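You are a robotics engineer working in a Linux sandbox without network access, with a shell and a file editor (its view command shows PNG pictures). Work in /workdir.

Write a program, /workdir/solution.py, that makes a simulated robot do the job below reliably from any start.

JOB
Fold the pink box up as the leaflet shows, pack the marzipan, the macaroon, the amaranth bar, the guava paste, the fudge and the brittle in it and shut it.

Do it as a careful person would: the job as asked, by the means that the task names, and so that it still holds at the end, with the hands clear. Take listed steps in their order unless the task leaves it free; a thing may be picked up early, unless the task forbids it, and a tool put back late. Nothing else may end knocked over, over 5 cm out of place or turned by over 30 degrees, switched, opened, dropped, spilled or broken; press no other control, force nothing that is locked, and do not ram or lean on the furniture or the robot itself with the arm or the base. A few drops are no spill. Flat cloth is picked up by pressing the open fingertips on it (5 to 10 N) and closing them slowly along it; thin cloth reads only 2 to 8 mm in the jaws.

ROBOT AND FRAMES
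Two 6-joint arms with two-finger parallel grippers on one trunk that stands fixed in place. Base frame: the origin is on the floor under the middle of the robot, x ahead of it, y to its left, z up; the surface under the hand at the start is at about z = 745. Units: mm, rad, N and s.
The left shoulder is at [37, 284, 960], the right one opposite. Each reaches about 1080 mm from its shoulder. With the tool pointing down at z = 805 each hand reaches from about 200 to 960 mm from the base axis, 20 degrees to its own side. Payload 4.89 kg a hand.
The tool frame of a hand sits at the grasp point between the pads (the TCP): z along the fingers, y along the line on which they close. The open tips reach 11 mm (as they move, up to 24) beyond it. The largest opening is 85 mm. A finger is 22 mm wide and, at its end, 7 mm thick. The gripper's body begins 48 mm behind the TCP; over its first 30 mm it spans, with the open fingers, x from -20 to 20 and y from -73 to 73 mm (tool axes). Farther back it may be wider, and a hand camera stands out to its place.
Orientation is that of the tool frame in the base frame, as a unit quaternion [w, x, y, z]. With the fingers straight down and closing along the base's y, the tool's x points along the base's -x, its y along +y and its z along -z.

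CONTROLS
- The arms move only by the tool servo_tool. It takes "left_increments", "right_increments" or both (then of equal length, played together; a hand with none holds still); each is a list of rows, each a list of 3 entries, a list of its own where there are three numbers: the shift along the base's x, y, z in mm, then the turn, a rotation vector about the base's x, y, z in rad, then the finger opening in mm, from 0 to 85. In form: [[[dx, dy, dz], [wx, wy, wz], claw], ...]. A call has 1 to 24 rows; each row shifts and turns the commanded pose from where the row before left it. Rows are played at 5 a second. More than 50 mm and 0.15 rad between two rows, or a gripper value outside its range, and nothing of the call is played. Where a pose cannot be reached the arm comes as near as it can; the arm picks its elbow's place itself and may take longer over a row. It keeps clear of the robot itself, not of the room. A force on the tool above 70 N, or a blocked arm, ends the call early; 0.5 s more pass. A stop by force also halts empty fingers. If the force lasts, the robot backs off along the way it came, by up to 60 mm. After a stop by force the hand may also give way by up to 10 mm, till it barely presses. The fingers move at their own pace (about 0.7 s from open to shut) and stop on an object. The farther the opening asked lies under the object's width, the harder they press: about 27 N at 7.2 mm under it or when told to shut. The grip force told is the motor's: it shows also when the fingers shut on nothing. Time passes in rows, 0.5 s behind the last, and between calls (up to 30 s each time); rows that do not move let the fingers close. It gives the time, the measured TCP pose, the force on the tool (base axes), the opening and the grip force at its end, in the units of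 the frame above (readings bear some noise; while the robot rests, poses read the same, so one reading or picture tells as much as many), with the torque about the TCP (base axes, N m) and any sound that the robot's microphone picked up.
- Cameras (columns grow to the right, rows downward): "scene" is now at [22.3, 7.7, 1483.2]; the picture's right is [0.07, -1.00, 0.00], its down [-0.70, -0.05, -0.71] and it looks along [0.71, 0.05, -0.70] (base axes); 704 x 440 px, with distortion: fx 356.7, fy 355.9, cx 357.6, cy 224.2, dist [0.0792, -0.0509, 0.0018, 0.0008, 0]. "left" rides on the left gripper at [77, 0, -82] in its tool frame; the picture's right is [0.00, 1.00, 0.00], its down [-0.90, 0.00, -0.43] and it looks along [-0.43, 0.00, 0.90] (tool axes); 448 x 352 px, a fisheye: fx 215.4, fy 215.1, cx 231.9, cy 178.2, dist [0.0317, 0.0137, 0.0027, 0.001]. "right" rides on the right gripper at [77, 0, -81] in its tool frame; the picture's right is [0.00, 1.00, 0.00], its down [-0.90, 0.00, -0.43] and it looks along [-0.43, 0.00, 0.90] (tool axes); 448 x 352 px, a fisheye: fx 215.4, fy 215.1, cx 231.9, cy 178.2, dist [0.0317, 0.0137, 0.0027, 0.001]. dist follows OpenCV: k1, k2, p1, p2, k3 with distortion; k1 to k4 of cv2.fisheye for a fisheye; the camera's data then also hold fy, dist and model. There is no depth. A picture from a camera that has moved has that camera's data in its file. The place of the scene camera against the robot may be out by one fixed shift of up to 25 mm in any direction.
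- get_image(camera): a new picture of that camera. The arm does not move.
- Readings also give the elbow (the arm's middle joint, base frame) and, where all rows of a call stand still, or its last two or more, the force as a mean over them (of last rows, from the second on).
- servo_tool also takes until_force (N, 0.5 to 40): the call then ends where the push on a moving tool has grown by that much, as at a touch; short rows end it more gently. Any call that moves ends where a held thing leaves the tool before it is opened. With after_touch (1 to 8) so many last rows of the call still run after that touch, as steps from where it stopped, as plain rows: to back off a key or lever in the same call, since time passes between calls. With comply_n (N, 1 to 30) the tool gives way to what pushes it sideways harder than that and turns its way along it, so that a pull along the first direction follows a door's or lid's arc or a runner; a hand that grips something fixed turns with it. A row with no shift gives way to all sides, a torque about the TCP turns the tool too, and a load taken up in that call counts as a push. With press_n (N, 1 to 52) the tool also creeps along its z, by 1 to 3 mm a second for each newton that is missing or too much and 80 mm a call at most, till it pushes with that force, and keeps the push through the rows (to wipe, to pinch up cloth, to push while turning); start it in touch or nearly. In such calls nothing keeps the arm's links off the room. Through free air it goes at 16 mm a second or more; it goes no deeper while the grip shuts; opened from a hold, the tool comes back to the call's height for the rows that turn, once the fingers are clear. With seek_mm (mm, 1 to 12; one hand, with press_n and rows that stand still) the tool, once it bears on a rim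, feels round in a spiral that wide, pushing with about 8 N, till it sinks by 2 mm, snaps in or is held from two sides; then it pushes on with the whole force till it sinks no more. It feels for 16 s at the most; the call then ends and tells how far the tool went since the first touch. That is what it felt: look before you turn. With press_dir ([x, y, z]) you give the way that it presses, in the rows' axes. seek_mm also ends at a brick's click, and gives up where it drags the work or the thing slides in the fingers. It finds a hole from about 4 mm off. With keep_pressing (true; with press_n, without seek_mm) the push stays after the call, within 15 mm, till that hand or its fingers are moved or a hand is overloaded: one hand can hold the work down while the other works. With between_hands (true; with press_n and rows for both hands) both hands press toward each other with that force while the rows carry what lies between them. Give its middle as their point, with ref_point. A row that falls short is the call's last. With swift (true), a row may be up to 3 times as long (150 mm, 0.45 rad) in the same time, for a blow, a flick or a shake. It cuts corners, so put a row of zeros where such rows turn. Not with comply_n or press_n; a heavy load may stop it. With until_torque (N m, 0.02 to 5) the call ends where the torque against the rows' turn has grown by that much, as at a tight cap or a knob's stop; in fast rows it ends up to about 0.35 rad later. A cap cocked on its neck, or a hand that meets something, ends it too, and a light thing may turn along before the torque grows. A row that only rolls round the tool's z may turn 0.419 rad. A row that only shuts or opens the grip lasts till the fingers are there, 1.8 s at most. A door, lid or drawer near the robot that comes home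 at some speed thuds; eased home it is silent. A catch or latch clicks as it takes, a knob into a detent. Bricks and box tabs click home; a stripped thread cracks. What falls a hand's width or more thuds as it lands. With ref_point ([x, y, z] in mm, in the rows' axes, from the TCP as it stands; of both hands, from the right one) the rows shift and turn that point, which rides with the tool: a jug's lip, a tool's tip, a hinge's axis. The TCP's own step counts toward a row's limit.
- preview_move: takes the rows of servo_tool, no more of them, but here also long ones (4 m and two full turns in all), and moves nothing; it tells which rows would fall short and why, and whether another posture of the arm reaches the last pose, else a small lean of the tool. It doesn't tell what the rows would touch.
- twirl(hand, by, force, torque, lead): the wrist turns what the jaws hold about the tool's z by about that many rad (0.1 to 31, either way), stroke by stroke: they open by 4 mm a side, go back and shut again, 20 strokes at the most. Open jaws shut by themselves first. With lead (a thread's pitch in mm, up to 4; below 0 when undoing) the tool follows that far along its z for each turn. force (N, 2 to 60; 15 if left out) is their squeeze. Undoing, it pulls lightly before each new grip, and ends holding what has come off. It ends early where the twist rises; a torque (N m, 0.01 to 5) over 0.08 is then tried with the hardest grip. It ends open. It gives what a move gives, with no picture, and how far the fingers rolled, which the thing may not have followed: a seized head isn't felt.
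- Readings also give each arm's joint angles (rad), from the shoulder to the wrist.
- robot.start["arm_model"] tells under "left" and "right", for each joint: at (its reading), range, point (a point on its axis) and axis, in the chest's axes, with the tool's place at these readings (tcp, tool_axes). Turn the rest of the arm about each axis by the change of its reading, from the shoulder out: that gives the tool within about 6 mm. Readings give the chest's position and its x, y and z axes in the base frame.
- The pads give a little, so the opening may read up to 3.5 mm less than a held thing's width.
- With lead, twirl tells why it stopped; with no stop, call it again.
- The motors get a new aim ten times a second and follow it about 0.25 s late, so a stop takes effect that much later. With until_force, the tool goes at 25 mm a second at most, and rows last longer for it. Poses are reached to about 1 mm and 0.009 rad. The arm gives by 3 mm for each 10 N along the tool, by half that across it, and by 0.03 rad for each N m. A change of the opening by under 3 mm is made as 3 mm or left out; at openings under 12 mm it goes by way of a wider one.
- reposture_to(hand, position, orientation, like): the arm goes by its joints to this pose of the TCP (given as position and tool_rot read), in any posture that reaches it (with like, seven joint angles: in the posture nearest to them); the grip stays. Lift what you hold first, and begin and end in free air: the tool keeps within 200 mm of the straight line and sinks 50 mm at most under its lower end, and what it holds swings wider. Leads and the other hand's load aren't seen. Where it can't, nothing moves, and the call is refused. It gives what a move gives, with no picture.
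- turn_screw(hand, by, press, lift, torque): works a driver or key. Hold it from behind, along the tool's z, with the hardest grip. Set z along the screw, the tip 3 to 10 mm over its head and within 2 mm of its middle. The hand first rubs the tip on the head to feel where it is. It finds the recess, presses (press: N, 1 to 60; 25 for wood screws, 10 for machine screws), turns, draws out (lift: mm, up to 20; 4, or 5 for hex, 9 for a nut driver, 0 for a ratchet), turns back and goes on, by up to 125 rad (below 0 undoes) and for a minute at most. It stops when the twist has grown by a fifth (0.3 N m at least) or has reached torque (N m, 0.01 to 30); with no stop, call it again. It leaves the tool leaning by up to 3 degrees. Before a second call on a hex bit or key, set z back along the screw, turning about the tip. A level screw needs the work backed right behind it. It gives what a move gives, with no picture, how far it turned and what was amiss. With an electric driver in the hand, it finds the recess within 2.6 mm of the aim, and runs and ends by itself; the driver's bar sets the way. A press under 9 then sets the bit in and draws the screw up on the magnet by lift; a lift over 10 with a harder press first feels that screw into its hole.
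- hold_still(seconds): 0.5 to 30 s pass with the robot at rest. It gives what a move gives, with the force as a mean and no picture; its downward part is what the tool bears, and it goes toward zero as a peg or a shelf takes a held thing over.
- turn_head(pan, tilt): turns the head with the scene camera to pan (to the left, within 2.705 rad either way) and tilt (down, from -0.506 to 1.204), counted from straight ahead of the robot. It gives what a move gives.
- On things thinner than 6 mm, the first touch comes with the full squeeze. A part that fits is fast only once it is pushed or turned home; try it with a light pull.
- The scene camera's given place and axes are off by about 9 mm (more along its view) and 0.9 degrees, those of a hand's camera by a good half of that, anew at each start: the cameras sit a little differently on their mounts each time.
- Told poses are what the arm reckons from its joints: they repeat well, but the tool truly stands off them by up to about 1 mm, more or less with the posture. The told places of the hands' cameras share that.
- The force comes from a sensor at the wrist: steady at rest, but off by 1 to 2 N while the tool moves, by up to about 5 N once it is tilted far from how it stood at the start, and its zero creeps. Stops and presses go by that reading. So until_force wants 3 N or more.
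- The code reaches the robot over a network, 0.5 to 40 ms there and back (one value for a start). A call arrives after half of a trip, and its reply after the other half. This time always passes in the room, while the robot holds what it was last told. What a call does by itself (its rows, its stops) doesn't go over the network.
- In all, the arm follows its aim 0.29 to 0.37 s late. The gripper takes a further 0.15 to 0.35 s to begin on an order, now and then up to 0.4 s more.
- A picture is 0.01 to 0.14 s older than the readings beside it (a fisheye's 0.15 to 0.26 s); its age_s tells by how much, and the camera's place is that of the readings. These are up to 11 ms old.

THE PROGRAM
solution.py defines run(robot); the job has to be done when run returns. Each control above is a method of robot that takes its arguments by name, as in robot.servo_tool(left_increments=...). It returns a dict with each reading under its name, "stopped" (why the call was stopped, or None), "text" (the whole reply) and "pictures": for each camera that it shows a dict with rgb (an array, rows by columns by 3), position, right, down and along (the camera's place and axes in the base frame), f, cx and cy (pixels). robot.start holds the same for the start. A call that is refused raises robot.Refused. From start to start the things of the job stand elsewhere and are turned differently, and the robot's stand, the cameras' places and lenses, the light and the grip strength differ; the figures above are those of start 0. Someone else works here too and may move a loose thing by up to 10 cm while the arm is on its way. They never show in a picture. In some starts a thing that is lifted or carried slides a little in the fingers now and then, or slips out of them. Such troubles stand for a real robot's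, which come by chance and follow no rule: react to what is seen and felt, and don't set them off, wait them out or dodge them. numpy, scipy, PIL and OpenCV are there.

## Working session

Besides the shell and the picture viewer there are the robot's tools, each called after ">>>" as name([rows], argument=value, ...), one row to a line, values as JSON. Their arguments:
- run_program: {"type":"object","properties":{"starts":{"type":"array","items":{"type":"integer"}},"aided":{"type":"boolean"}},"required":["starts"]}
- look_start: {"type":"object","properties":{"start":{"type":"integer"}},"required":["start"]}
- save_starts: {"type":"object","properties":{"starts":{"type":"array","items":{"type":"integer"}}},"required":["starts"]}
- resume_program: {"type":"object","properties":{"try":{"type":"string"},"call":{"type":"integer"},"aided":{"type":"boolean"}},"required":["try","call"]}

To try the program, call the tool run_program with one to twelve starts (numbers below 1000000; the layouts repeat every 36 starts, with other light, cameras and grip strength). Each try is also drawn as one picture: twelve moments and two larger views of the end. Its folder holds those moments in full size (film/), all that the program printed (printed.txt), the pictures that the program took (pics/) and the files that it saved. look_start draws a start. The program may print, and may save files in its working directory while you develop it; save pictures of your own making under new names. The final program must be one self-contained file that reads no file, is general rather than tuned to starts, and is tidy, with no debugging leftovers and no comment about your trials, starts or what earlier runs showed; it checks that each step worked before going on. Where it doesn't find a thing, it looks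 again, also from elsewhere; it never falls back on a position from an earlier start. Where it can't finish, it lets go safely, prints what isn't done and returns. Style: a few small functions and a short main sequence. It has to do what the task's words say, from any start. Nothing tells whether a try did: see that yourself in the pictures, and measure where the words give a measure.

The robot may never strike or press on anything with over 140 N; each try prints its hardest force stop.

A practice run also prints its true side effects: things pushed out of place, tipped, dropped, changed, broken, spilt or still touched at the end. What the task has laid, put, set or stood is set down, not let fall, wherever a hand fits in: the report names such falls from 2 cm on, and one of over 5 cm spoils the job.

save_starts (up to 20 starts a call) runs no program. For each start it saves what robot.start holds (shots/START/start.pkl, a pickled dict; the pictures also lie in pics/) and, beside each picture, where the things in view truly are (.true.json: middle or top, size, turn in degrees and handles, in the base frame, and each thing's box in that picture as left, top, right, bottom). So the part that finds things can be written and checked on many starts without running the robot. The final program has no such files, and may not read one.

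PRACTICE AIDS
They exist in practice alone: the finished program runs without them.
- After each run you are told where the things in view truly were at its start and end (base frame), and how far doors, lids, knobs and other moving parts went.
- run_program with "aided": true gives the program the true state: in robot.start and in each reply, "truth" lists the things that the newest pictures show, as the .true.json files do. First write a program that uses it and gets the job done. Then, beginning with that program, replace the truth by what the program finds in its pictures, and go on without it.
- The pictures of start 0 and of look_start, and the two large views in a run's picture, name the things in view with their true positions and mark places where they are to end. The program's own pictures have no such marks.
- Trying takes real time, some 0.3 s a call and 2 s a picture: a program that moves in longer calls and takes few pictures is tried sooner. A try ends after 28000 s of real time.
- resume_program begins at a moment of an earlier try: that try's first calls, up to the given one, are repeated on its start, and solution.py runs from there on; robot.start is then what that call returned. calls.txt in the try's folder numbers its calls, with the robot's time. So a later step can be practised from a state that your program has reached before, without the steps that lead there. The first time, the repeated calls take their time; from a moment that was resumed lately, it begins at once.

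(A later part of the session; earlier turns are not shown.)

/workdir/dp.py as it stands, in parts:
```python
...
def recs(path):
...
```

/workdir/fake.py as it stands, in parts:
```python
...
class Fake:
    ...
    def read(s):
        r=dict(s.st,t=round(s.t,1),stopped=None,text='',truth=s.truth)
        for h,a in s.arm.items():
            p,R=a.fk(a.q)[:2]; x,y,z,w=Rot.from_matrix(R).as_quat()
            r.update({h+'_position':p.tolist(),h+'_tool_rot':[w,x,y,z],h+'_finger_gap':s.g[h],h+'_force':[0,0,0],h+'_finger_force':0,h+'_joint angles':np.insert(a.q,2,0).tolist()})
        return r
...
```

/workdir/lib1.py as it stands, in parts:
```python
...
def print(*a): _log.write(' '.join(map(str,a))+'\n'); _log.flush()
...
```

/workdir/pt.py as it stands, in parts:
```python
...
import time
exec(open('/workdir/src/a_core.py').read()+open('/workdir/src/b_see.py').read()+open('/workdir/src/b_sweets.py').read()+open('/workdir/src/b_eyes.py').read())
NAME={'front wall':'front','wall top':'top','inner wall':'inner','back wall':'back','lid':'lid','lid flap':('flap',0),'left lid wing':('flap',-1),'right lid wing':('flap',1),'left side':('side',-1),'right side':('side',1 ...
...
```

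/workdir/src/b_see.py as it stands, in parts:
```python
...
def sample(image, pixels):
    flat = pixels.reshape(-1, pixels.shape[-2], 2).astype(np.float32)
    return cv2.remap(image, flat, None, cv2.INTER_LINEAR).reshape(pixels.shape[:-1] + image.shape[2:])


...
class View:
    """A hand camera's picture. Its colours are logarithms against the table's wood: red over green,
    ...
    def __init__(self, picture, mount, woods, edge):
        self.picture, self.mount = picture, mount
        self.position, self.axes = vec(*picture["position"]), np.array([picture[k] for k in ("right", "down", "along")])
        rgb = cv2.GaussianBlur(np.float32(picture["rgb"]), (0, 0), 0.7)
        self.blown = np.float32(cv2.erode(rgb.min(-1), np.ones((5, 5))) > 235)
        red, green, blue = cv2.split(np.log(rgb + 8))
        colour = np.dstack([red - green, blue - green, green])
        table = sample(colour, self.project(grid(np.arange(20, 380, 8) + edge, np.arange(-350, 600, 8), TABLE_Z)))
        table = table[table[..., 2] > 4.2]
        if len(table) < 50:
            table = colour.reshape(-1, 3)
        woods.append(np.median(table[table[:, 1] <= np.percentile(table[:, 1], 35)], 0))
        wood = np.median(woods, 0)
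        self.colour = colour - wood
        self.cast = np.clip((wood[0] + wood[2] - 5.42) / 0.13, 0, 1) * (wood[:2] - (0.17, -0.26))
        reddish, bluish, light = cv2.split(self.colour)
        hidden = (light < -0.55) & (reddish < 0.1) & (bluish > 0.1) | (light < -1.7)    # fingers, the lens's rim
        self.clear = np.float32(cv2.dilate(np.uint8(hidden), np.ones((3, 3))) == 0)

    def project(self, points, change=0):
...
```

>>> run_program(starts=[11,9,28,306,403,39], aided=true)

```text
start 11: the program ran to its end; ended at 632 s after 353 calls; force stops 0; side effects: none; picture: runs/042_start11/film.png
truly, at the start (base frame, mm): pink box middle [752.0, 199.0, 746.0], turned -8.0 degrees; marzipan middle [749.0, -82.0, 762.0], turned 1.0 degrees; pink box inside top [752.0, 201.0, 748.0], turned -8.0 degrees; macaroon middle [745.0, -153.0, 764.0], turned -6.0 degrees; amaranth bar middle [827.0, -86.0, 763.0], turned 3.0 degrees; guava paste middle [823.0, -158.0, 763.0], turned 1.0 degrees; fudge middle [904.0, -90.0, 763.0], turned -6.0 degrees; brittle middle [901.0, -162.0, 762.0], turned 3.0 degrees; pink box left side middle [636.0, 216.0, 746.0], turned to 0.0 degrees (shut 90.0, open 0.0); pink box left back ear middle [654.0, 336.0, 746.0], turned to 0.0 degrees (shut 90.0, open 0.0); pink box left front ear middle [619.0, 95.0, 746.0], turned to -0.0 degrees (shut 90.0, open 0.0); pink box back wall middle [770.0, 320.0, 746.0], turned to -0.0 degrees (shut 90.0, open 0.0); pink box front wall middle [734.0, 79.0, 746.0], turned to -0.0 degrees (shut 90.0, open 0.0); pink box left lid wing middle [682.0, 454.0, 746.0], turned to 0.0 degrees (shut 90.0, open 0.0); pink box wall top middle [730.0, 51.0, 746.0], turned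 to -0.0 degrees (shut 90.0, open 0.0); pink box inner wall middle [726.0, 23.0, 746.0], turned to 0.0 degrees (shut 90.0, open 0.0)
truly, at the end (base frame, mm): pink box middle [705.0, 177.0, 746.0], turned 17.0 degrees; pink box wall top middle [733.0, 87.0, 796.0], turned to 92.2 degrees (shut 90.0, open 0.0); pink box front wall middle [734.0, 84.0, 772.0], turned to 89.4 degrees (shut 90.0, open 0.0); pink box lid flap middle [730.0, 95.0, 780.0], turned to 88.1 degrees (shut 90.0, open 0.0); pink box inner wall middle [732.0, 91.0, 772.0], turned to 87.0 degrees (shut 90.0, open 0.0); sweets board middle [825.0, -122.0, 749.0], turned -93.0 degrees; pink box lid middle [703.0, 184.0, 799.0], turned to 91.3 degrees (shut 90.0, open 0.0); pink box left lid wing middle [622.0, 154.0, 779.0], turned to 92.8 degrees (shut 90.0, open 0.0); pink box left side middle [617.0, 149.0, 772.0], turned to 89.4 degrees (shut 90.0, open 0.0); pink box right side middle [793.0, 204.0, 772.0], turned to 89.4 degrees (shut 90.0, open 0.0); pink box back wall middle [676.0, 270.0, 772.0], turned to 87.4 degrees (shut 90.0, open 0.0); teal t-shirt middle [976.0, -362.0, 781.0], its own corners (two of the hem, then the upper outer ends) [[981.0, -441.0, 750.0], [972.0, -369.0, 750.0], [1074.0, -313.0, 750.0], [899.0, -417.0, 750.0]], the middle of its top edge [999.0, -278.0, 754.0], 21% lying open; box leaflet middle [1132.0, 159.0, 878.0], turned -93.0 degrees
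truly, parts that move: pink box left side turns from 90 (shut) to 0 (open) degrees: 0 at the start, 0 to 137.9 on the way, 89.4 at the end; pink box left back ear turns from 90 (shut) to 0 (open) degrees: 0 at the start, -6.9 to 158.8 on the way, 84.3 at the end; pink box left front ear turns from 90 (shut) to 0 (open) degrees: -0 at the start, -6.9 to 157.7 on the way, 89.6 at the end; pink box back wall turns from 90 (shut) to 0 (open) degrees: -0 at the start, -0.2 to 87.4 on the way, 87.4 at the end; pink box front wall turns from 90 (shut) to 0 (open) degrees: -0 at the start, -0 to 91.5 on the way, 89.4 at the end; pink box left lid wing turns from 90 (shut) to 0 (open) degrees: 0 at the start, 0 to 163.9 on the way, 92.8 at the end; pink box wall top turns from 90 (shut) to 0 (open) degrees: -0 at the start, -0.1 to 94.5 on the way, 92.2 at the end; pink box inner wall turns from 90 (shut) to 0 (open) degrees: 0 at the start, 0 to 110.6 on the way, 87 at the end
The box is folded, packed and shut.

start 9: the program ran to its end; ended at 614 s after 340 calls; force stops 0; side effects: none; picture: runs/042_start9/film.png
truly, at the start (base frame, mm): pink box middle [838.0, 219.0, 746.0], turned -17.0 degrees; marzipan middle [742.0, -111.0, 762.0], turned 13.0 degrees; pink box inside top [839.0, 221.0, 748.0], turned -17.0 degrees; macaroon middle [754.0, -182.0, 764.0], turned 6.0 degrees; amaranth bar middle [819.0, -99.0, 763.0], turned 15.0 degrees; guava paste middle [831.0, -170.0, 763.0], turned 13.0 degrees; fudge middle [896.0, -86.0, 763.0], turned 6.0 degrees; brittle middle [908.0, -157.0, 762.0], turned 15.0 degrees; pink box left side middle [726.0, 253.0, 746.0], turned to 0.0 degrees (shut 90.0, open 0.0); pink box left back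 ear middle [761.0, 369.0, 746.0], turned to 0.0 degrees (shut 90.0, open 0.0); pink box left front ear middle [692.0, 135.0, 746.0], turned to -0.0 degrees (shut 90.0, open 0.0); pink box back wall middle [873.0, 336.0, 746.0], turned to -0.0 degrees (shut 90.0, open 0.0); pink box left lid wing middle [805.0, 481.0, 746.0], turned to 0.0 degrees (shut 90.0, open 0.0); pink box front wall middle [804.0, 103.0, 746.0], turned to -0.0 degrees (shut 90.0, open 0.0); pink box wall top middle [795.0, 75.0, 746.0], turned to -0.0 degrees (shut 90.0, open 0.0); pink box inner wall middle [788.0, 49.0, 746.0], turned to 0.0 degrees (shut 90.0, open 0.0)
truly, at the end (base frame, mm): pink box middle [755.0, 173.0, 746.0], turned 22.0 degrees; pink box wall top middle [791.0, 87.0, 796.0], turned to 93.2 degrees (shut 90.0, open 0.0); pink box front wall middle [792.0, 84.0, 772.0], turned to 89.4 degrees (shut 90.0, open 0.0); pink box lid flap middle [788.0, 94.0, 780.0], turned to 88.1 degrees (shut 90.0, open 0.0); pink box inner wall middle [790.0, 90.0, 772.0], turned to 85.9 degrees (shut 90.0, open 0.0); sweets board middle [825.0, -134.0, 749.0], turned -81.0 degrees; pink box lid middle [753.0, 180.0, 798.0], turned to 91.4 degrees (shut 90.0, open 0.0); pink box left lid wing middle [675.0, 144.0, 779.0], turned to 93.8 degrees (shut 90.0, open 0.0); pink box left side middle [671.0, 138.0, 772.0], turned to 90.2 degrees (shut 90.0, open 0.0); pink box right side middle [840.0, 208.0, 772.0], turned to 89.6 degrees (shut 90.0, open 0.0); pink box back wall middle [718.0, 263.0, 772.0], turned to 87.4 degrees (shut 90.0, open 0.0); box leaflet middle [1139.0, 184.0, 878.0], turned -89.0 degrees; teal t-shirt middle [1026.0, -362.0, 781.0], its own corners (two of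 the hem, then the upper outer ends) [[1031.0, -441.0, 750.0], [1022.0, -369.0, 750.0], [1124.0, -313.0, 750.0], [949.0, -417.0, 750.0]], the middle of its top edge [1049.0, -278.0, 754.0], 21% lying open; washing tray middle [1035.0, -365.0, 775.0], turned 0.0 degrees
truly, parts that move: pink box left side turns from 90 (shut) to 0 (open) degrees: 0 at the start, 0 to 137.4 on the way, 90.2 at the end; pink box left back ear turns from 90 (shut) to 0 (open) degrees: 0 at the start, -5.9 to 161.5 on the way, 85.5 at the end; pink box left front ear turns from 90 (shut) to 0 (open) degrees: -0 at the start, -5.9 to 159.8 on the way, 89.6 at the end; pink box back wall turns from 90 (shut) to 0 (open) degrees: -0 at the start, -0.1 to 87.4 on the way, 87.4 at the end; pink box left lid wing turns from 90 (shut) to 0 (open) degrees: 0 at the start, 0 to 164.5 on the way, 93.8 at the end; pink box front wall turns from 90 (shut) to 0 (open) degrees: -0 at the start, -0 to 91.4 on the way, 89.4 at the end; pink box wall top turns from 90 (shut) to 0 (open) degrees: -0 at the start, -0.1 to 94.3 on the way, 93.2 at the end; pink box inner wall turns from 90 (shut) to 0 (open) degrees: 0 at the start, 0 to 110 on the way, 85.9 at the end
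The box is folded, packed and shut.

start 28: the program ran to its end; ended at 657 s after 356 calls; force stops 0; side effects: none; picture: runs/042_start28/film.png
truly, at the start (base frame, mm): pink box middle [791.0, 246.0, 746.0], turned 11.0 degrees; marzipan middle [775.0, -41.0, 762.0], turned -76.0 degrees; pink box inside top [790.0, 248.0, 748.0], turned 11.0 degrees; macaroon middle [704.0, -54.0, 764.0], turned -83.0 degrees; amaranth bar middle [789.0, -117.0, 763.0], turned -74.0 degrees; guava paste middle [719.0, -131.0, 763.0], turned -76.0 degrees; fudge middle [804.0, -194.0, 763.0], turned -83.0 degrees; brittle middle [733.0, -207.0, 762.0], turned -74.0 degrees; pink box back wall middle [767.0, 366.0, 746.0], turned to -0.0 degrees (shut 90.0, open 0.0); pink box left back ear middle [652.0, 342.0, 746.0], turned to 0.0 degrees (shut 90.0, open 0.0); pink box left side middle [676.0, 223.0, 746.0], turned to 0.0 degrees (shut 90.0, open 0.0); pink box lid middle [743.0, 480.0, 746.0], turned to 0.0 degrees (shut 90.0, open 0.0); pink box left lid wing middle [638.0, 462.0, 746.0], turned to 0.0 degrees (shut 90.0, open 0.0); pink box right back ear middle [881.0, 388.0, 746.0], turned to 0.0 degrees (shut 90.0, open 0.0); pink box right side middle [905.0, 269.0, 746.0], turned to -0.0 degrees (shut 90.0, open 0.0); pink box right lid wing middle [847.0, 504.0, 746.0], turned to 0.0 degrees (shut 90.0, open 0.0)
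truly, at the end (base frame, mm): pink box middle [756.0, 174.0, 746.0], turned 23.0 degrees; pink box wall top middle [792.0, 88.0, 796.0], turned to 91.9 degrees (shut 90.0, open 0.0); pink box front wall middle [794.0, 85.0, 772.0], turned to 89.4 degrees (shut 90.0, open 0.0); pink box lid flap middle [789.0, 95.0, 779.0], turned to 88.0 degrees (shut 90.0, open 0.0); pink box inner wall middle [791.0, 91.0, 772.0], turned to 87.2 degrees (shut 90.0, open 0.0); sweets board middle [754.0, -124.0, 749.0], turned -170.0 degrees; pink box lid middle [753.0, 181.0, 798.0], turned to 91.5 degrees (shut 90.0, open 0.0); pink box left lid wing middle [676.0, 144.0, 779.0], turned to 94.4 degrees (shut 90.0, open 0.0); pink box left side middle [672.0, 139.0, 772.0], turned to 90.2 degrees (shut 90.0, open 0.0); pink box right side middle [841.0, 209.0, 772.0], turned to 89.4 degrees (shut 90.0, open 0.0); pink box back wall middle [718.0, 264.0, 772.0], turned to 87.4 degrees (shut 90.0, open 0.0); teal t-shirt middle [1026.0, -312.0, 781.0], its own corners (two of the hem, then the upper outer ends) [[1031.0, -391.0, 750.0], [1022.0, -319.0, 750.0], [1124.0, -263.0, 750.0], [949.0, -367.0, 750.0]], the middle of its top edge [1049.0, -228.0, 754.0], 21% lying open; box leaflet middle [1112.0, 222.0, 878.0], turned -88.0 degrees; washing tray middle [1035.0, -315.0, 775.0], turned 0.0 degrees
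truly, parts that move: pink box back wall turns from 90 (shut) to 0 (open) degrees: -0 at the start, -0.1 to 87.4 on the way, 87.4 at the end; pink box left back ear turns from 90 (shut) to 0 (open) degrees: 0 at the start, -6.4 to 158.4 on the way, 85.5 at the end; pink box left side turns from 90 (shut) to 0 (open) degrees: 0 at the start, 0 to 137.7 on the way, 90.2 at the end; pink box lid turns from 90 (shut) to 0 (open) degrees: 0 at the start, -0.8 to 91.6 on the way, 91.5 at the end; pink box left lid wing turns from 90 (shut) to 0 (open) degrees: 0 at the start, 0 to 165.7 on the way, 94.4 at the end; pink box right back ear turns from 90 (shut) to 0 (open) degrees: 0 at the start, -5.2 to 161.1 on the way, 87 at the end; pink box right side turns from 90 (shut) to 0 (open) degrees: -0 at the start, -0 to 137.1 on the way, 89.4 at the end; pink box right lid wing turns from 90 (shut) to 0 (open) degrees: 0 at the start, 0 to 164.2 on the way, 91.1 at the end
The box is folded, packed and shut.

start 306: the program ran to its end; ended at 582 s after 315 calls; force stops 0; side effects: none; picture: runs/042_start306/film.png
truly, at the start (base frame, mm): pink box middle [755.0, 228.0, 746.0], turned 5.0 degrees; marzipan middle [940.0, -172.0, 762.0], turned -178.0 degrees; pink box inside top [755.0, 230.0, 748.0], turned 5.0 degrees; macaroon middle [943.0, -101.0, 764.0], turned 175.0 degrees; amaranth bar middle [862.0, -170.0, 763.0], turned -176.0 degrees; guava paste middle [865.0, -98.0, 763.0], turned -178.0 degrees; fudge middle [784.0, -167.0, 763.0], turned 175.0 degrees; brittle middle [787.0, -95.0, 762.0], turned -176.0 degrees; pink box left side middle [639.0, 218.0, 746.0], turned to 0.0 degrees (shut 90.0, open 0.0); pink box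 left back ear middle [629.0, 339.0, 746.0], turned to 0.0 degrees (shut 90.0, open 0.0); pink box left front ear middle [649.0, 96.0, 746.0], turned to -0.0 degrees (shut 90.0, open 0.0); pink box back wall middle [745.0, 349.0, 746.0], turned to -0.0 degrees (shut 90.0, open 0.0); pink box front wall middle [765.0, 107.0, 746.0], turned to -0.0 degrees (shut 90.0, open 0.0); pink box left lid wing middle [628.0, 460.0, 746.0], turned to 0.0 degrees (shut 90.0, open 0.0); pink box wall top middle [768.0, 78.0, 746.0], turned to -0.0 degrees (shut 90.0, open 0.0); pink box inner wall middle [770.0, 51.0, 746.0], turned to 0.0 degrees (shut 90.0, open 0.0)
truly, at the end (base frame, mm): pink box middle [707.0, 174.0, 746.0], turned 17.0 degrees; pink box wall top middle [734.0, 84.0, 797.0], turned to 88.0 degrees (shut 90.0, open 0.0); pink box front wall middle [735.0, 81.0, 772.0], turned to 89.4 degrees (shut 90.0, open 0.0); pink box lid flap middle [731.0, 92.0, 780.0], turned to 88.2 degrees (shut 90.0, open 0.0); pink box inner wall middle [733.0, 88.0, 772.0], turned to 91.2 degrees (shut 90.0, open 0.0); pink box lid middle [705.0, 181.0, 799.0], turned to 91.2 degrees (shut 90.0, open 0.0); sweets board middle [863.0, -134.0, 749.0], turned 88.0 degrees; pink box left lid wing middle [624.0, 152.0, 779.0], turned to 94.6 degrees (shut 90.0, open 0.0); pink box left side middle [619.0, 147.0, 772.0], turned to 89.4 degrees (shut 90.0, open 0.0); pink box right side middle [795.0, 200.0, 772.0], turned to 89.4 degrees (shut 90.0, open 0.0); pink box back wall middle [678.0, 267.0, 772.0], turned to 87.4 degrees (shut 90.0, open 0.0); teal t-shirt middle [976.0, -362.0, 781.0], its own corners (two of the hem, then the upper outer ends) [[981.0, -441.0, 750.0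], [972.0, -369.0, 750.0], [1074.0, -313.0, 750.0], [899.0, -417.0, 750.0]], the middle of its top edge [999.0, -278.0, 754.0], 21% lying open
truly, parts that move: pink box left side turns from 90 (shut) to 0 (open) degrees: 0 at the start, 0 to 137.8 on the way, 89.4 at the end; pink box left back ear turns from 90 (shut) to 0 (open) degrees: 0 at the start, -6.7 to 162.5 on the way, 84.3 at the end; pink box left front ear turns from 90 (shut) to 0 (open) degrees: -0 at the start, -6.7 to 168.2 on the way, 89.6 at the end; pink box back wall turns from 90 (shut) to 0 (open) degrees: -0 at the start, -1.8 to 87.4 on the way, 87.4 at the end; pink box front wall turns from 90 (shut) to 0 (open) degrees: -0 at the start, -0.1 to 91.6 on the way, 89.4 at the end; pink box left lid wing turns from 90 (shut) to 0 (open) degrees: 0 at the start, 0 to 166.8 on the way, 94.6 at the end; pink box wall top turns from 90 (shut) to 0 (open) degrees: -0 at the start, -0.1 to 90.9 on the way, 88 at the end; pink box inner wall turns from 90 (shut) to 0 (open) degrees: 0 at the start, 0 to 122.4 on the way, 91.2 at the end
The box is folded, packed and shut.

start 403: the program ran to its end; ended at 615 s after 349 calls; force stops 0; side effects: none; picture: runs/042_start403/film.png
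truly, at the start (base frame, mm): pink box middle [824.0, 221.0, 746.0], turned -17.0 degrees; marzipan middle [804.0, -101.0, 762.0], turned -1.0 degrees; pink box inside top [824.0, 223.0, 748.0], turned -17.0 degrees; macaroon middle [798.0, -172.0, 764.0], turned -8.0 degrees; amaranth bar middle [882.0, -107.0, 763.0], turned 1.0 degrees; guava paste middle [876.0, -179.0, 763.0], turned -1.0 degrees; fudge middle [960.0, -114.0, 763.0], turned -8.0 degrees; brittle middle [954.0, -185.0, 762.0], turned 1.0 degrees; pink box left front ear middle [677.0, 137.0, 746.0], turned to -0.0 degrees (shut 90.0, open 0.0); pink box left side middle [712.0, 254.0, 746.0], turned to 0.0 degrees (shut 90.0, open 0.0); pink box front wall middle [789.0, 104.0, 746.0], turned to -0.0 degrees (shut 90.0, open 0.0); pink box wall top middle [781.0, 77.0, 746.0], turned to -0.0 degrees (shut 90.0, open 0.0); pink box inner wall middle [773.0, 50.0, 746.0], turned to 0.0 degrees (shut 90.0, open 0.0); pink box left back ear middle [747.0, 370.0, 746.0], turned to 0.0 degrees (shut 90.0, open 0.0); pink box back wall middle [858.0, 338.0, 746.0], turned to -0.0 degrees (shut 90.0, open 0.0); pink box right front ear middle [901.0, 70.0, 746.0], turned to -0.0 degrees (shut 90.0, open 0.0)
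truly, at the end (base frame, mm): pink box middle [706.0, 170.0, 746.0], turned 18.0 degrees; marzipan middle [754.0, 160.0, 756.0], turned 51.0 degrees; pink box inside top [705.0, 171.0, 748.0], turned 18.0 degrees; macaroon middle [680.0, 137.0, 758.0], turned -16.0 degrees; amaranth bar middle [882.0, -107.0, 763.0], turned 1.0 degrees; guava paste middle [876.0, -179.0, 763.0], turned -1.0 degrees; fudge middle [960.0, -114.0, 763.0], turned -8.0 degrees; brittle middle [954.0, -185.0, 762.0], turned 1.0 degrees; pink box lid flap middle [618.0, 447.0, 881.0], turned to 83.2 degrees (shut 90.0, open 0.0); sweets board middle [879.0, -143.0, 749.0], turned -95.0 degrees; pink box lid middle [639.0, 379.0, 817.0], turned to -0.6 degrees (shut 90.0, open 0.0); pink box right lid wing middle [723.0, 399.0, 836.0], turned to 93.3 degrees (shut 90.0, open 0.0); pink box left lid wing middle [560.0, 347.0, 836.0], turned to 94.4 degrees (shut 90.0, open 0.0); pink box wall top middle [734.0, 81.0, 796.0], turned to 92.5 degrees (shut 90.0, open 0.0); pink box front wall middle [735.0, 78.0, 772.0], turned to 89.4 degrees (shut 90.0, open 0.0); pink box inner wall middle [733.0, 84.0, 772.0], turned to 86.6 degrees (shut 90.0, open 0.0)
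truly, parts that move: pink box left front ear turns from 90 (shut) to 0 (open) degrees: -0 at the start, -9.1 to 160.2 on the way, 89.6 at the end; pink box left side turns from 90 (shut) to 0 (open) degrees: 0 at the start, 0 to 138.9 on the way, 89.5 at the end; pink box front wall turns from 90 (shut) to 0 (open) degrees: -0 at the start, -0 to 91.2 on the way, 89.4 at the end; pink box wall top turns from 90 (shut) to 0 (open) degrees: -0 at the start, -0.2 to 93.2 on the way, 92.5 at the end; pink box inner wall turns from 90 (shut) to 0 (open) degrees: 0 at the start, 0 to 110.6 on the way, 86.6 at the end; pink box left back ear turns from 90 (shut) to 0 (open) degrees: 0 at the start, -9 to 160.7 on the way, 87.6 at the end; pink box back wall turns from 90 (shut) to 0 (open) degrees: -0 at the start, -0.2 to 30.3 on the way, 30.3 at the end; pink box right front ear turns from 90 (shut) to 0 (open) degrees: -0 at the start, -6.5 to 157.6 on the way, 89.6 at the end
Not done (the amaranth bar is not to be seen): packing the sweets, shutting the lid

start 39: the program ran to its end; ended at 661 s after 376 calls; force stops 0; side effects: none; picture: runs/042_start39/film.png
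truly, at the start (base frame, mm): pink box middle [824.0, 229.0, 746.0], turned -5.0 degrees; marzipan middle [856.0, -78.0, 762.0], turned -3.0 degrees; pink box inside top [824.0, 231.0, 748.0], turned -5.0 degrees; macaroon middle [846.0, -150.0, 764.0], turned -10.0 degrees; amaranth bar middle [933.0, -88.0, 763.0], turned -1.0 degrees; guava paste middle [924.0, -160.0, 763.0], turned -3.0 degrees; fudge middle [1010.0, -98.0, 763.0], turned -10.0 degrees; brittle middle [1001.0, -169.0, 762.0], turned -1.0 degrees; pink box left side middle [707.0, 238.0, 746.0], turned to 0.0 degrees (shut 90.0, open 0.0); pink box left back ear middle [717.0, 359.0, 746.0], turned to 0.0 degrees (shut 90.0, open 0.0); pink box left front ear middle [698.0, 116.0, 746.0], turned to -0.0 degrees (shut 90.0, open 0.0); pink box back wall middle [833.0, 350.0, 746.0], turned to -0.0 degrees (shut 90.0, open 0.0); pink box left lid wing middle [736.0, 478.0, 746.0], turned to 0.0 degrees (shut 90.0, open 0.0); pink box front wall middle [814.0, 108.0, 746.0], turned to -0.0 degrees (shut 90.0, open 0.0); pink box wall top middle [812.0, 79.0, 746.0], turned to -0.0 degrees (shut 90.0, open 0.0); pink box lid middle [842.0, 466.0, 746.0], turned to 0.0 degrees (shut 90.0, open 0.0)
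truly, at the end (base frame, mm): pink box middle [706.0, 175.0, 746.0], turned 17.0 degrees; pink box wall top middle [733.0, 85.0, 796.0], turned to 93.0 degrees (shut 90.0, open 0.0); pink box front wall middle [734.0, 82.0, 772.0], turned to 89.4 degrees (shut 90.0, open 0.0); pink box lid flap middle [731.0, 93.0, 778.0], turned to 87.7 degrees (shut 90.0, open 0.0); pink box inner wall middle [732.0, 89.0, 772.0], turned to 86.2 degrees (shut 90.0, open 0.0); pink box lid middle [704.0, 181.0, 798.0], turned to 91.8 degrees (shut 90.0, open 0.0); pink box left lid wing middle [623.0, 153.0, 778.0], turned to 93.5 degrees (shut 90.0, open 0.0); pink box left side middle [618.0, 148.0, 772.0], turned to 89.5 degrees (shut 90.0, open 0.0); pink box right side middle [794.0, 201.0, 772.0], turned to 89.5 degrees (shut 90.0, open 0.0); sweets board middle [928.0, -124.0, 749.0], turned -97.0 degrees; pink box back wall middle [677.0, 268.0, 772.0], turned to 87.4 degrees (shut 90.0, open 0.0); teal t-shirt middle [976.0, -362.0, 781.0], its own corners (two of the hem, then the upper outer ends) [[981.0, -441.0, 750.0], [972.0, -369.0, 750.0], [1074.0, -313.0, 750.0], [899.0, -417.0, 750.0]], the middle of its top edge [999.0, -278.0, 754.0], 21% lying open
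truly, parts that move: pink box left side turns from 90 (shut) to 0 (open) degrees: 0 at the start, 0 to 137.1 on the way, 89.5 at the end; pink box left back ear turns from 90 (shut) to 0 (open) degrees: 0 at the start, -5.3 to 163.1 on the way, 85.3 at the end; pink box left front ear turns from 90 (shut) to 0 (open) degrees: -0 at the start, -5.3 to 160.6 on the way, 89.6 at the end; pink box back wall turns from 90 (shut) to 0 (open) degrees: -0 at the start, -0.2 to 87.4 on the way, 87.4 at the end; pink box left lid wing turns from 90 (shut) to 0 (open) degrees: 0 at the start, 0 to 165.2 on the way, 93.5 at the end; pink box front wall turns from 90 (shut) to 0 (open) degrees: -0 at the start, -0.1 to 91.4 on the way, 89.4 at the end; pink box wall top turns from 90 (shut) to 0 (open) degrees: -0 at the start, -0.1 to 94.7 on the way, 93 at the end; pink box lid turns from 90 (shut) to 0 (open) degrees: 0 at the start, -0.8 to 91.8 on the way, 91.8 at the end
The box is folded, packed and shut.
```

```bash
cd /workdir; ./lg 042 | cut -c1-330; awk '/LOST|MISSED|sweets|grip|PULL/' runs/042_start39/log.txt | cut -c1-200 | sed -n 1,60p
```

```text
== 11 L11 t=632.0 drags 3 locks 1 qu (0.54, '64.7') qmin (0.5, '473.2') | The box is folded, packed and shut.
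    edge 580
   at  marz [45 -49 11] maca [-29 -49 13] amar [38 5 12] guav [-35 2 12] fudg [42 61 12] brit [-38 58 11]
    grips 39.2/10.8 42.4/18.0 34.4/18.4 30.4/0.9 29.1/2.8 28.4/18.5 32.0/18.6
== 28 L28 t=656.5 drags 4 locks 1 qu (0.84, '48.5') qmin (0.77, '513.7') | The box is folded, packed and shut.
    edge 632; 454.7 LOST macaroon
   at  marz [43 -50 11] maca [-31 -50 13] amar [38 4 12] guav [-34 2 12] fudg [39 56 12] brit [-36 56 11]
    grips 40.2/8.1 39.4/0.0 37.1/0.0 36.3/0.1 42.9/18.8 34.3/18.5 30.4/1.0 29.2/2.5 28.1/19.2 32.0/18.5
== 306 L18 t=581.9 drags 3 locks 1 qu (0.6, '56.1') qmin (0.73, '478.7') | The box is folded, packed and shut.
    edge 580
   at  marz [39 -48 11] maca [-24 -47 13] amar [40 5 12] guav [-28 3 12] fudg [39 57 12] brit [-31 58 11]
    grips 39.6/11.5 42.4/17.5 34.0/16.8 29.2/1.9 28.0/17.1 32.0/16.5
== 39 L3 t=660.6 drags 3 locks 3 qu (0.69, '19.5') qmin (0.74, '630.8') | The box is folded, packed and shut.
    edge 580
   at  marz [38 -51 11] maca [-31 -50 13] amar [39 4 12] guav [-35 1 12] fudg [37 59 12] brit [-34 59 11]
    grips 39.6/7.7 42.3/17.9 34.0/18.5 30.4/0.9 29.6/2.1 28.1/18.8 32.0/17.4
== 403 L7 t=521.6 drags 2 locks 1 qu (0.51, '64.1') qmin (0.45, '441.1') | Not done (the amaranth bar is not to be seen): packing the sweets, shutting the lid
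    edge 578; 441.1 LOST macaroon; 504.1 LOST amaranth bar
   at  marz [42 -27 11] maca [-36 -27 13]
    grips 40.0/9.9 38.8/0.0 38.1/0.0 36.0/0.0 42.8/17.7
== 9 L9 t=613.8 drags 2 locks 1 qu (0.58, '20.9') qmin (0.77, '243.8') | The box is folded, packed and shut.
    edge 630; 451.9 LOST amaranth bar
   at  marz [41 -53 11] maca [-30 -51 13] amar [40 2 12] guav [-33 1 12] fudg [38 57 12] brit [-37 56 11]
    grips 39.6/8.8 42.8/18.2 30.4/0.1 28.3/0.1 27.1/0.1 34.0/18.6 29.2/2.8 28.1/18.7 31.9/18.9
   sweets  | marz 0.43 e4 z0 | guav 0.25 e4 | brit 0.18 e104 z0
   sweets  | marz 0.57 e4 z0 | guav 0.24 e0 z0 | brit 0.30 e104 z0
   sweets  | marz 0.55 e6 z0 | guav 0.20 e2 z0 | brit 0.26 e104 z0
   sweets  | marz 0.80 e2 | guav 0.32 e4 | fudg 0.02 e4 | brit 0.31 e109
[191.7] side grip |l [-91 35 16] F[0 0 3] g3 box 691 190 y-15 lbe=85 lfe=84 ls=90 rfe=83 
   sweets  | marz 0.99 e0 | maca 0.49 e2 | guav 0.61 e3 | brit 0.49 e106
   grip 39.6 7.7
   sweets  | maca 0.40 e4 | amar 0.33 e3 | guav 0.59 e4 | fudg 0.39 e2 | brit 0.22 e19
   sweets  | maca 0.12 e7 | amar 0.17 e4 | guav 0.18 e20
   sweets  | maca 0.63 e0 | guav 0.64 e4 | brit 0.36 e105
   grip 42.3 17.9
   sweets  | amar 0.32 e1 | guav 0.54 e14 | fudg 0.43 e2 | brit 0.17 e17
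   sweets  | amar 0.19 e4 | guav 0.17 e23
   sweets  | amar 0.58 e1 | guav 0.63 e2 | fudg 0.61 e0 | brit 0.29 e3
   grip 34.0 18.5
   sweets  | guav 0.69 e0 | fudg 0.63 e4 | brit 0.31 e1
   grip 30.4 0.9
   grip 29.6 2.1
   sweets  | fudg 0.73 e0 | brit 0.36 e3
   grip 28.1 18.8
   sweets  | brit 0.31 e3
   sweets  | brit 0.26 e1
   sweets  | brit 0.09 e16
   sweets 
   sweets  | brit 0.55 e1
   grip 32.0 17.4
```

```bash
cd /workdir; awk '/LOST|MISSED|sweets|grip|PULL/' runs/042_start403/log.txt | cut -c1-200 | sed -n 1,60p; echo; awk '/LOST|MISSED|sweets|grip|PULL/' runs/042_start11/log.txt | cut -c1-200 | sed -n 1,60p
```

```text
   sweets  | marz 0.04 e121 | maca 0.34 e6 | amar 0.02 e171 | guav 0.50 e8
   sweets  | marz 0.18 e121 | maca 0.47 e6 | guav 0.63 e6
   sweets  | marz 0.23 e122 | maca 0.46 e6 | amar 0.07 e172 | guav 0.62 e8
   sweets  | marz 0.01 e16 | maca 0.30 e3 | guav 0.35 e4
[182.0] side grip |l [-91 35 16] F[0 0 0] g3 box 681 198 y-16 lbe=88 lfe=86 ls=90 rfe=83 
   sweets  | marz 0.28 e9 | maca 0.39 e6 | amar 0.01 e20 | guav 0.63 e9
   grip 40.0 9.9
   sweets  | maca 0.38 e4 | guav 0.68 e6 | brit 0.14 e109
   grip 38.8 0.0
   grip 38.1 0.0
   grip 36.0 0.0
   LOST macaroon
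   sweets  | maca 0.32 e8 | guav 0.57 e8
   sweets  | maca 0.26 e7 | guav 0.49 e11
   sweets  | maca 0.42 e11
   sweets  | maca 0.34 e4 | amar 0.02 e133 | guav 0.65 e7
   grip 42.8 17.7
   sweets  | amar 0.03 e174 | fudg 0.62 e4
   LOST amaranth bar
   sweets  | fudg 0.33 e3 | brit 0.02 e5
   sweets  | guav 0.61 e8
   sweets 
   sweets  | amar 0.12 e103 | guav 0.51 e1
   sweets  | guav 0.60 e6 | fudg 0.10 e5
   sweets  | amar 0.00 e166 w18
   sweets  | amar 0.36 e4 | guav 0.70 e1 | fudg 0.43 e4 | brit 0.45 e2
   sweets  | amar 0.04 e144
   sweets  | fudg 0.03 e6
   sweets 
   sweets  | amar 0.00 e166 w18
   sweets  | amar 0.02 e144
   sweets  | amar 0.20 e2 | guav 0.62 e5 | fudg 0.32 e4 | brit 0.07 e14
   sweets 
   sweets  | amar 0.04 e128 z0 | guav 0.70 e5 | fudg 0.24 e4

   sweets  | marz 0.23 e59 | maca 0.59 e8 | amar 0.16 e107 | guav 0.51 e5 | fudg 0.31 e4
   sweets  | marz 0.26 e59 | maca 0.68 e5 | amar 0.31 e105 | guav 0.54 e4 | fudg 0.42 e4
   sweets  | marz 0.27 e59 | maca 0.71 e8 | amar 0.25 e103 | guav 0.56 e5 | fudg 0.48 e4
   sweets  | marz 0.15 e4 | maca 0.49 e3 | amar 0.18 e100 | guav 0.42 e4 | fudg 0.35 e4
[196.5] side grip |l [-92 35 16] F[-1 -1 -1] g3 box 688 218 y-14 lbe=83 lfe=83 ls=90 rfe=85 
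   sweets  | marz 0.29 e7 | maca 0.75 e3 | amar 0.11 e19 | guav 0.66 e5 | brit 0.05 e115
   grip 39.2 10.8
   sweets  | maca 0.71 e3 | amar 0.08 e17 | guav 0.66 e5
   grip 42.4 18.0
   sweets  | amar 0.47 e2 | guav 0.73 e1 | fudg 0.57 e3 | brit 0.27 e1
   sweets  | amar 0.23 e104 | guav 0.58 e1 | fudg 0.48 e3
   sweets  | guav 0.61 e3 | fudg 0.42 e3 | brit 0.16 e14
   sweets  | amar 0.09 e4 | guav 0.31 e4 | fudg 0.36 e5
   sweets  | amar 0.46 e2 | guav 0.81 e3 | fudg 0.60 e3 | brit 0.32 e1
   sweets  | amar 0.46 e1 | guav 0.66 e2 | fudg 0.52 e2 | brit 0.25 e6
   grip 34.4 18.4
   sweets  | guav 0.69 e1 | fudg 0.51 e3 | brit 0.35 e3
   grip 30.4 0.9
   grip 29.1 2.8
   sweets  | fudg 0.65 e2 | brit 0.35 e4
   grip 28.4 18.5
   sweets  | brit 0.22 e13
   sweets 
   sweets  | brit 0.45 e1
   grip 32.0 18.6
```

```bash
cd /workdir; cat dp.py; cat > s29.py <<'E'
import sys, numpy as np, cv2
from dp import recs
R=recs(f'runs/{sys.argv[1]}/data.pkl')
ims=[]
for r in R:
    if 'right' in r['pics'] and (r['t']<25 or r['t']>400):
        w=np.median(r['state']['woods']['right'],0)
        print(r['t'],r['tag'],'wood',w.round(2),'sum %.2f'%(w[0]+w[2]),'last',np.round(r['state']['woods']['right'][-1],2),{n[:4]:np.round(r['truth'][n]['centre'][:2]).astype(int).tolist() for n in ('marzipan','macaroon','amaranth bar','guava paste','fudge','brittle') if n in r['truth'] and n not in r['state']['packed']})
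        if r['t']<25: ims.append(r['pics']['right']['rgb'])
cv2.imwrite('/tmp/a.png',np.hstack(ims[:3])[...,::-1])
E
python s29.py 042_start39 | cut -c1-260 | head -24
```

```text
import pickle, cv2, numpy as np
def recs(path):
    f=open(path,'rb'); o=[]
    while True:
        try: r=pickle.load(f)
        except EOFError: break
        for c,p in r['pics'].items(): p['rgb']=cv2.imdecode(p['rgb'],1)[...,::-1].copy()
        o.append(r)
    return o
2.5  wood [ 0.32 -0.39  5.23] sum 5.55 last [ 0.32 -0.39  5.24] {'marz': [856, -78], 'maca': [846, -150], 'amar': [933, -88], 'guav': [924, -160], 'fudg': [1010, -98], 'brit': [1001, -169]}
4.2  wood [ 0.32 -0.39  5.23] sum 5.55 last [ 0.36 -0.41  5.13] {'marz': [856, -78], 'maca': [846, -150], 'amar': [933, -88], 'guav': [924, -160], 'fudg': [1010, -98], 'brit': [1001, -169]}
11.1  wood [ 0.33 -0.4   5.23] sum 5.55 last [ 0.33 -0.4   5.22] {'marz': [856, -78], 'maca': [846, -150], 'amar': [933, -88], 'guav': [924, -160], 'fudg': [1010, -98], 'brit': [1001, -169]}
19.5  wood [ 0.33 -0.4   5.22] sum 5.56 last [ 0.35 -0.4   5.12] {'marz': [856, -78], 'maca': [846, -150], 'amar': [933, -88], 'guav': [924, -160], 'fudg': [1010, -98], 'brit': [1001, -169]}
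454.7 squeezed wood [ 0.33 -0.38  5.13] sum 5.46 last [ 0.33 -0.38  5.08] {'marz': [856, -78], 'maca': [846, -150], 'amar': [933, -88], 'guav': [924, -160], 'fudg': [1010, -98], 'brit': [1001, -169]}
457.4 squeezed wood [ 0.33 -0.38  5.13] sum 5.46 last [ 0.35 -0.39  5.15] {'marz': [856, -78], 'maca': [846, -150], 'amar': [933, -88], 'guav': [924, -160], 'fudg': [1010, -98], 'brit': [1001, -169]}
458.9 squeezed wood [ 0.33 -0.38  5.13] sum 5.46 last [ 0.36 -0.39  5.05] {'marz': [856, -78], 'maca': [846, -150], 'amar': [933, -88], 'guav': [924, -160], 'fudg': [1010, -98], 'brit': [1001, -169]}
476.0 down marzipan wood [ 0.33 -0.38  5.13] sum 5.46 last [ 0.33 -0.38  5.17] {'maca': [846, -150], 'amar': [933, -88], 'guav': [924, -160], 'fudg': [1010, -98], 'brit': [1001, -169]}
479.0 down marzipan wood [ 0.33 -0.38  5.13] sum 5.46 last [ 0.36 -0.39  5.09] {'maca': [846, -150], 'amar': [933, -88], 'guav': [924, -160], 'fudg': [1010, -98], 'brit': [1001, -169]}
480.7 down marzipan wood [ 0.33 -0.38  5.12] sum 5.46 last [ 0.35 -0.38  5.08] {'maca': [846, -150], 'amar': [933, -88], 'guav': [924, -160], 'fudg': [1010, -98], 'brit': [1001, -169]}
483.5 down marzipan wood [ 0.33 -0.38  5.13] sum 5.46 last [ 0.33 -0.38  5.22] {'maca': [846, -150], 'amar': [933, -88], 'guav': [924, -160], 'fudg': [1010, -98], 'brit': [1001, -169]}
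485.2 down marzipan wood [ 0.33 -0.38  5.13] sum 5.46 last [ 0.33 -0.39  5.14] {'maca': [846, -150], 'amar': [933, -88], 'guav': [924, -160], 'fudg': [1010, -98], 'brit': [1001, -169]}
489.0 down marzipan wood [ 0.33 -0.38  5.13] sum 5.46 last [ 0.36 -0.39  5.04] {'maca': [846, -150], 'amar': [933, -88], 'guav': [924, -160], 'fudg': [1010, -98], 'brit': [1001, -169]}
490.5 down marzipan wood [ 0.33 -0.39  5.12] sum 5.46 last [ 0.36 -0.39  5.12] {'maca': [846, -150], 'amar': [933, -88], 'guav': [924, -160], 'fudg': [1010, -98], 'brit': [1001, -169]}
507.8 down macaroon wood [ 0.33 -0.38  5.13] sum 5.46 last [ 0.32 -0.38  5.19] {'amar': [933, -88], 'guav': [924, -160], 'fudg': [1010, -98], 'brit': [1001, -169]}
510.8 down macaroon wood [ 0.33 -0.39  5.13] sum 5.46 last [ 0.35 -0.39  5.14] {'amar': [933, -88], 'guav': [924, -160], 'fudg': [1010, -98], 'brit': [1001, -169]}
512.4 down macaroon wood [ 0.33 -0.38  5.13] sum 5.46 last [ 0.35 -0.38  5.12] {'amar': [933, -88], 'guav': [924, -160], 'fudg': [1010, -98], 'brit': [1001, -169]}
515.1 down macaroon wood [ 0.33 -0.38  5.12] sum 5.46 last [ 0.35 -0.38  5.1 ] {'amar': [933, -88], 'guav': [924, -160], 'fudg': [1010, -98], 'brit': [1001, -169]}
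516.8 down macaroon wood [ 0.33 -0.38  5.13] sum 5.46 last [ 0.33 -0.39  5.19] {'amar': [933, -88], 'guav': [924, -160], 'fudg': [1010, -98], 'brit': [1001, -169]}
520.8 down macaroon wood [ 0.33 -0.39  5.12] sum 5.46 last [ 0.35 -0.41  5.09] {'amar': [933, -88], 'guav': [924, -160], 'fudg': [1010, -98], 'brit': [1001, -169]}
522.2 down macaroon wood [ 0.33 -0.39  5.12] sum 5.46 last [ 0.36 -0.42  5.11] {'amar': [933, -88], 'guav': [924, -160], 'fudg': [1010, -98], 'brit': [1001, -169]}
542.8 down amaranth bar wood [ 0.33 -0.39  5.12] sum 5.46 last [ 0.33 -0.38  5.1 ] {'guav': [924, -160], 'fudg': [1010, -98], 'brit': [1001, -169]}
546.0 down amaranth bar wood [ 0.33 -0.39  5.12] sum 5.45 last [ 0.36 -0.42  5.1 ] {'guav': [924, -160], 'fudg': [1010, -98], 'brit': [1001, -169]}
547.5 down amaranth bar wood [ 0.33 -0.39  5.12] sum 5.45 last [ 0.37 -0.43  4.99] {'guav': [924, -160], 'fudg': [1010, -98], 'brit': [1001, -169]}
```

View /tmp/a.png

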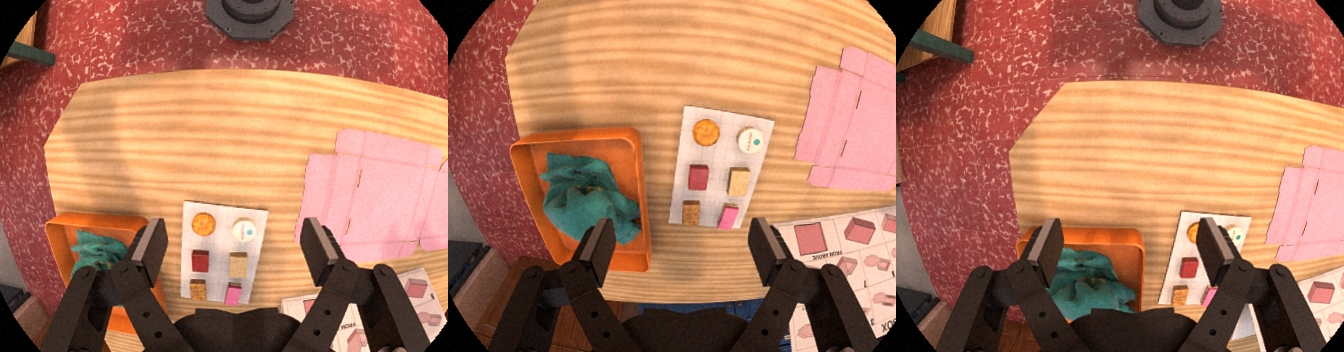

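```bash
cd /workdir; cat s4.py; cat > s30.py <<'E'
import sys
exec(open('/workdir/s5.py').read().split("if __name__")[0])
rows=[]
for c in C:
    if c['kind']!='survey': continue
    vs=[View({**p,'rgb':cv2.imdecode(p['rgb'],1)},c['mount'],list(c['woods']),c['edge']) for p in c['pics']]
    w=np.median(c['woods'],0); T=c['truth']
    pts=np.array([(T[a][0]+T[b][0])/2 for a,b in (('marzipan','guava paste'),('amaranth bar','brittle'),('amaranth bar','guava paste'))]); pts[:,2]=754
    v=vs[-1]; px=v.project(pts[None]); b=np.median(sample(cv2.blur(v.colour,(3,3)),px)[0],0); rgb=np.median(sample(v.picture['rgb'],px)[0],0)
    rows.append((w[0]+w[2],c['run'],w.round(2),b[:2].round(2),v.cast.round(2),rgb))
for r in sorted(rows,key=lambda r:-r[0])[:24]: print('%.2f'%r[0],*r[1:])
E
python s30.py
```

```text
# builds the test cases
import sys, glob, pickle, numpy as np, cv2
from dp import recs
exec(''.join(open(f'/workdir/src/{n}.py').read() for n in ('a_core','b_see')))
N=["marzipan","macaroon","amaranth bar","guava paste","fudge","brittle"]
cases=[]
def tr(r): return {n:(vec(*r['truth'][n]['centre']),r['truth'][n]['yaw']) for n in N if n in r['truth']}
def pic(r): p=dict(r['pics']['right']); p.pop('truth'); p['rgb']=cv2.imencode('.png',p['rgb'])[1]; return p
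for d in sorted(sum([glob.glob(f'runs/{k}*/data.pkl') for k in sys.argv[1:]],[])):
    R=recs(d); run=d.split('/')[1]
    if len(R)<2 or 'state' not in R[0] or R[0]['state']['mounts'] is None or R[0]['t']>10: print('skip',d); continue
    W=[]; [View(r['pics']['right'],np.zeros(6),W,r['state']['edge']) for r in R[:30] if 'right' in r['pics']]; n0=len(cases)
    m=R[-1]['state']['mounts']['right']; t=R[1]['truth']['pink box']
    cases.append(dict(run=run,kind='survey',t=R[1]['t'],pics=[pic(r) for r in R[:2]],mount=np.zeros(6),edge=R[0]['state']['edge'],truth=tr(R[1]),place=vec(*t['centre'][:2],t['yaw']),folds={},packed={},middle=(R[0]['state']['edge']+210,-130),reach=220))
    cal=[k for k,r in enumerate(R) if np.any(r['state']['mounts']['right'])]
    if cal:
        k=cal[0]; st=R[k]['state']
        cases.append(dict(run=run,kind='stock',t=R[k-1]['t'],pics=[pic(r) for r in R[:2]+R[k-3:k]],mount=m,edge=st['edge'],truth=tr(R[k-1]),place=st['place'],folds={},packed={},middle=(st['edge']+210,-130),reach=220))
    for k in range(len(R)-1):
        a,b=R[k],R[k+1]
        if list(a['pics'])==['right']==list(b['pics']) and ('flap',0) in a['state']['folds']:
            pa,pb=(vec(*r['pics']['right']['position']) for r in (a,b))
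            if np.linalg.norm(pa-pb-(0,0,65))<8:
                st=b['state']; p=b['pics']['right']
                Rt=np.array([p['right'],p['down'],p['along']]); tool=np.array([[0,1,0],[-.9,0,-.43],[-.43,0,.9]]); turn=Rt.T@tool
                tcp=pb-turn@(77,0,-81); mid=tcp+turn[:,2]*31
                cases.append(dict(run=run,kind='close',t=b['t'],pics=[pic(a),pic(b)],mount=m,edge=st['edge'],truth=tr(b),place=st['place'],folds=st['folds'],packed=set(st['packed']),middle=mid,reach=130))
    for c in cases[n0:]: c['woods']=W
pickle.dump(cases,open('/tmp/s4.pkl','wb')); print(len(cases))
5.57 041_start403 [ 0.01 -0.22  5.56] [-0.01  0.23] [-0.16  0.03] [254. 255. 255.]
5.57 041_start11 [ 0.03 -0.18  5.54] [-0.03  0.18] [-0.14  0.08] [255. 255. 255.]
5.56 034_start40 [ 0.15 -0.26  5.41] [-0.15  0.26] [-0.02  0.  ] [254. 254. 254.]
5.56 032_start40 [ 0.16 -0.26  5.39] [-0.16  0.26] [-0.01  0.  ] [255. 255. 255.]
5.55 041_start28 [ 0.09 -0.18  5.46] [-0.09  0.18] [-0.08  0.08] [255. 255. 255.]
5.54 041_start306 [ 0.12 -0.19  5.42] [-0.12  0.19] [-0.05  0.07] [255. 255. 255.]
5.53 027_start46 [ 0.18 -0.25  5.36] [-0.18  0.24] [0.01 0.01] [255. 255. 252.]
5.51 032_start46 [ 0.18 -0.25  5.33] [-0.18  0.24] [0.01 0.  ] [255. 254. 251.]
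5.51 032_start43 [ 0.17 -0.2   5.34] [-0.17  0.2 ] [0.   0.04] [255. 255. 255.]
5.49 041_start9 [ 0.12 -0.18  5.37] [-0.12  0.18] [-0.02  0.03] [253. 255. 255.]
5.49 041_start2 [ 0.07 -0.15  5.42] [-0.12  0.16] [-0.05  0.06] [235. 247. 254.]
5.46 036_start65 [ 0.11 -0.18  5.36] [-0.13  0.21] [-0.02  0.03] [223. 228. 235.]
5.46 041_start39 [ 0.33 -0.38  5.13] [-0.17  0.3 ] [ 0.05 -0.04] [241. 204. 189.]
5.45 035_start76 [ 0.11 -0.2   5.33] [-0.14  0.23] [-0.01  0.01] [241. 247. 255.]
5.44 027_start39 [ 0.33 -0.38  5.11] [-0.17  0.3 ] [ 0.02 -0.02] [245. 207. 191.]
5.43 041_start416 [ 0.15 -0.19  5.29] [-0.15  0.2 ] [-0.    0.01] [252. 251. 254.]
5.42 036_start69 [ 0.17 -0.22  5.25] [-0.17  0.27] [0. 0.] [214. 214. 222.]
5.42 027_start51 [ 0.18 -0.27  5.25] [-0.18  0.27] [ 0. -0.] [252. 252. 252.]
5.41 036_start71 [ 0.09 -0.18  5.33] [-0.09  0.18] [-0.  0.] [255. 255. 255.]
5.40 027_start42 [ 0.16 -0.25  5.24] [-0.16  0.25] [-0.  0.] [255. 253. 254.]
5.40 027_start68 [ 0.13 -0.2   5.26] [-0.14  0.24] [-0.  0.] [236. 239. 248.]
5.34 036_start64 [ 0.16 -0.24  5.19] [-0.16  0.25] [-0.  0.] [205. 204. 209.]
5.34 035_start59 [ 0.19 -0.29  5.14] [-0.16  0.28] [ 0. -0.] [221. 214. 210.]
5.31 032_start45 [ 0.18 -0.24  5.13] [-0.17  0.27] [0. 0.] [235. 233. 240.]
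```

```bash
cd /workdir; python - <<'E'
p='/workdir/src/b_see.py'; s=open(p).read()
old="""        self.cast = np.clip((wood[0] + wood[2] - 5.42) / 0.13, 0, 1) * (wood[:2] - (0.17, -0.26))
"""
assert old in s
s=s.replace(old,"""        paled = np.clip(wood[:2] - (0.17, -0.26), (-1, 0), (0, 1))
        self.cast = paled * np.clip((wood[0] + wood[2] - 5.42) / 0.13, 0, 1)
""")
open(p,'w').write(s)
E
cat > s31.py <<'E'
import sys, numpy as np, cv2
from dp import recs
R=[r for r in recs(f'runs/{sys.argv[1]}/data.pkl') if 'right' in r['pics'] and float(sys.argv[2])<r['t']<float(sys.argv[3])]
ims=[]
for r in R:
    im=np.ascontiguousarray(r['pics']['right']['rgb'][...,::-1]); im=(255*(im/255.)**2.5).astype(np.uint8); im=cv2.resize(im,None,fx=0.75,fy=0.75)
    cv2.putText(im,f"{r['t']} {np.round(r['pics']['right']['position']).astype(int).tolist()}",(5,255),0,0.45,(0,255,0)); ims.append(im)
while len(ims)%5: ims.append(ims[0]*0)
cv2.imwrite('/tmp/a.png',np.vstack([np.hstack(ims[i:i+5]) for i in range(0,min(len(ims),25),5)]))
E
python s31.py 042_start403 505 600
```

```text
(no output)
```

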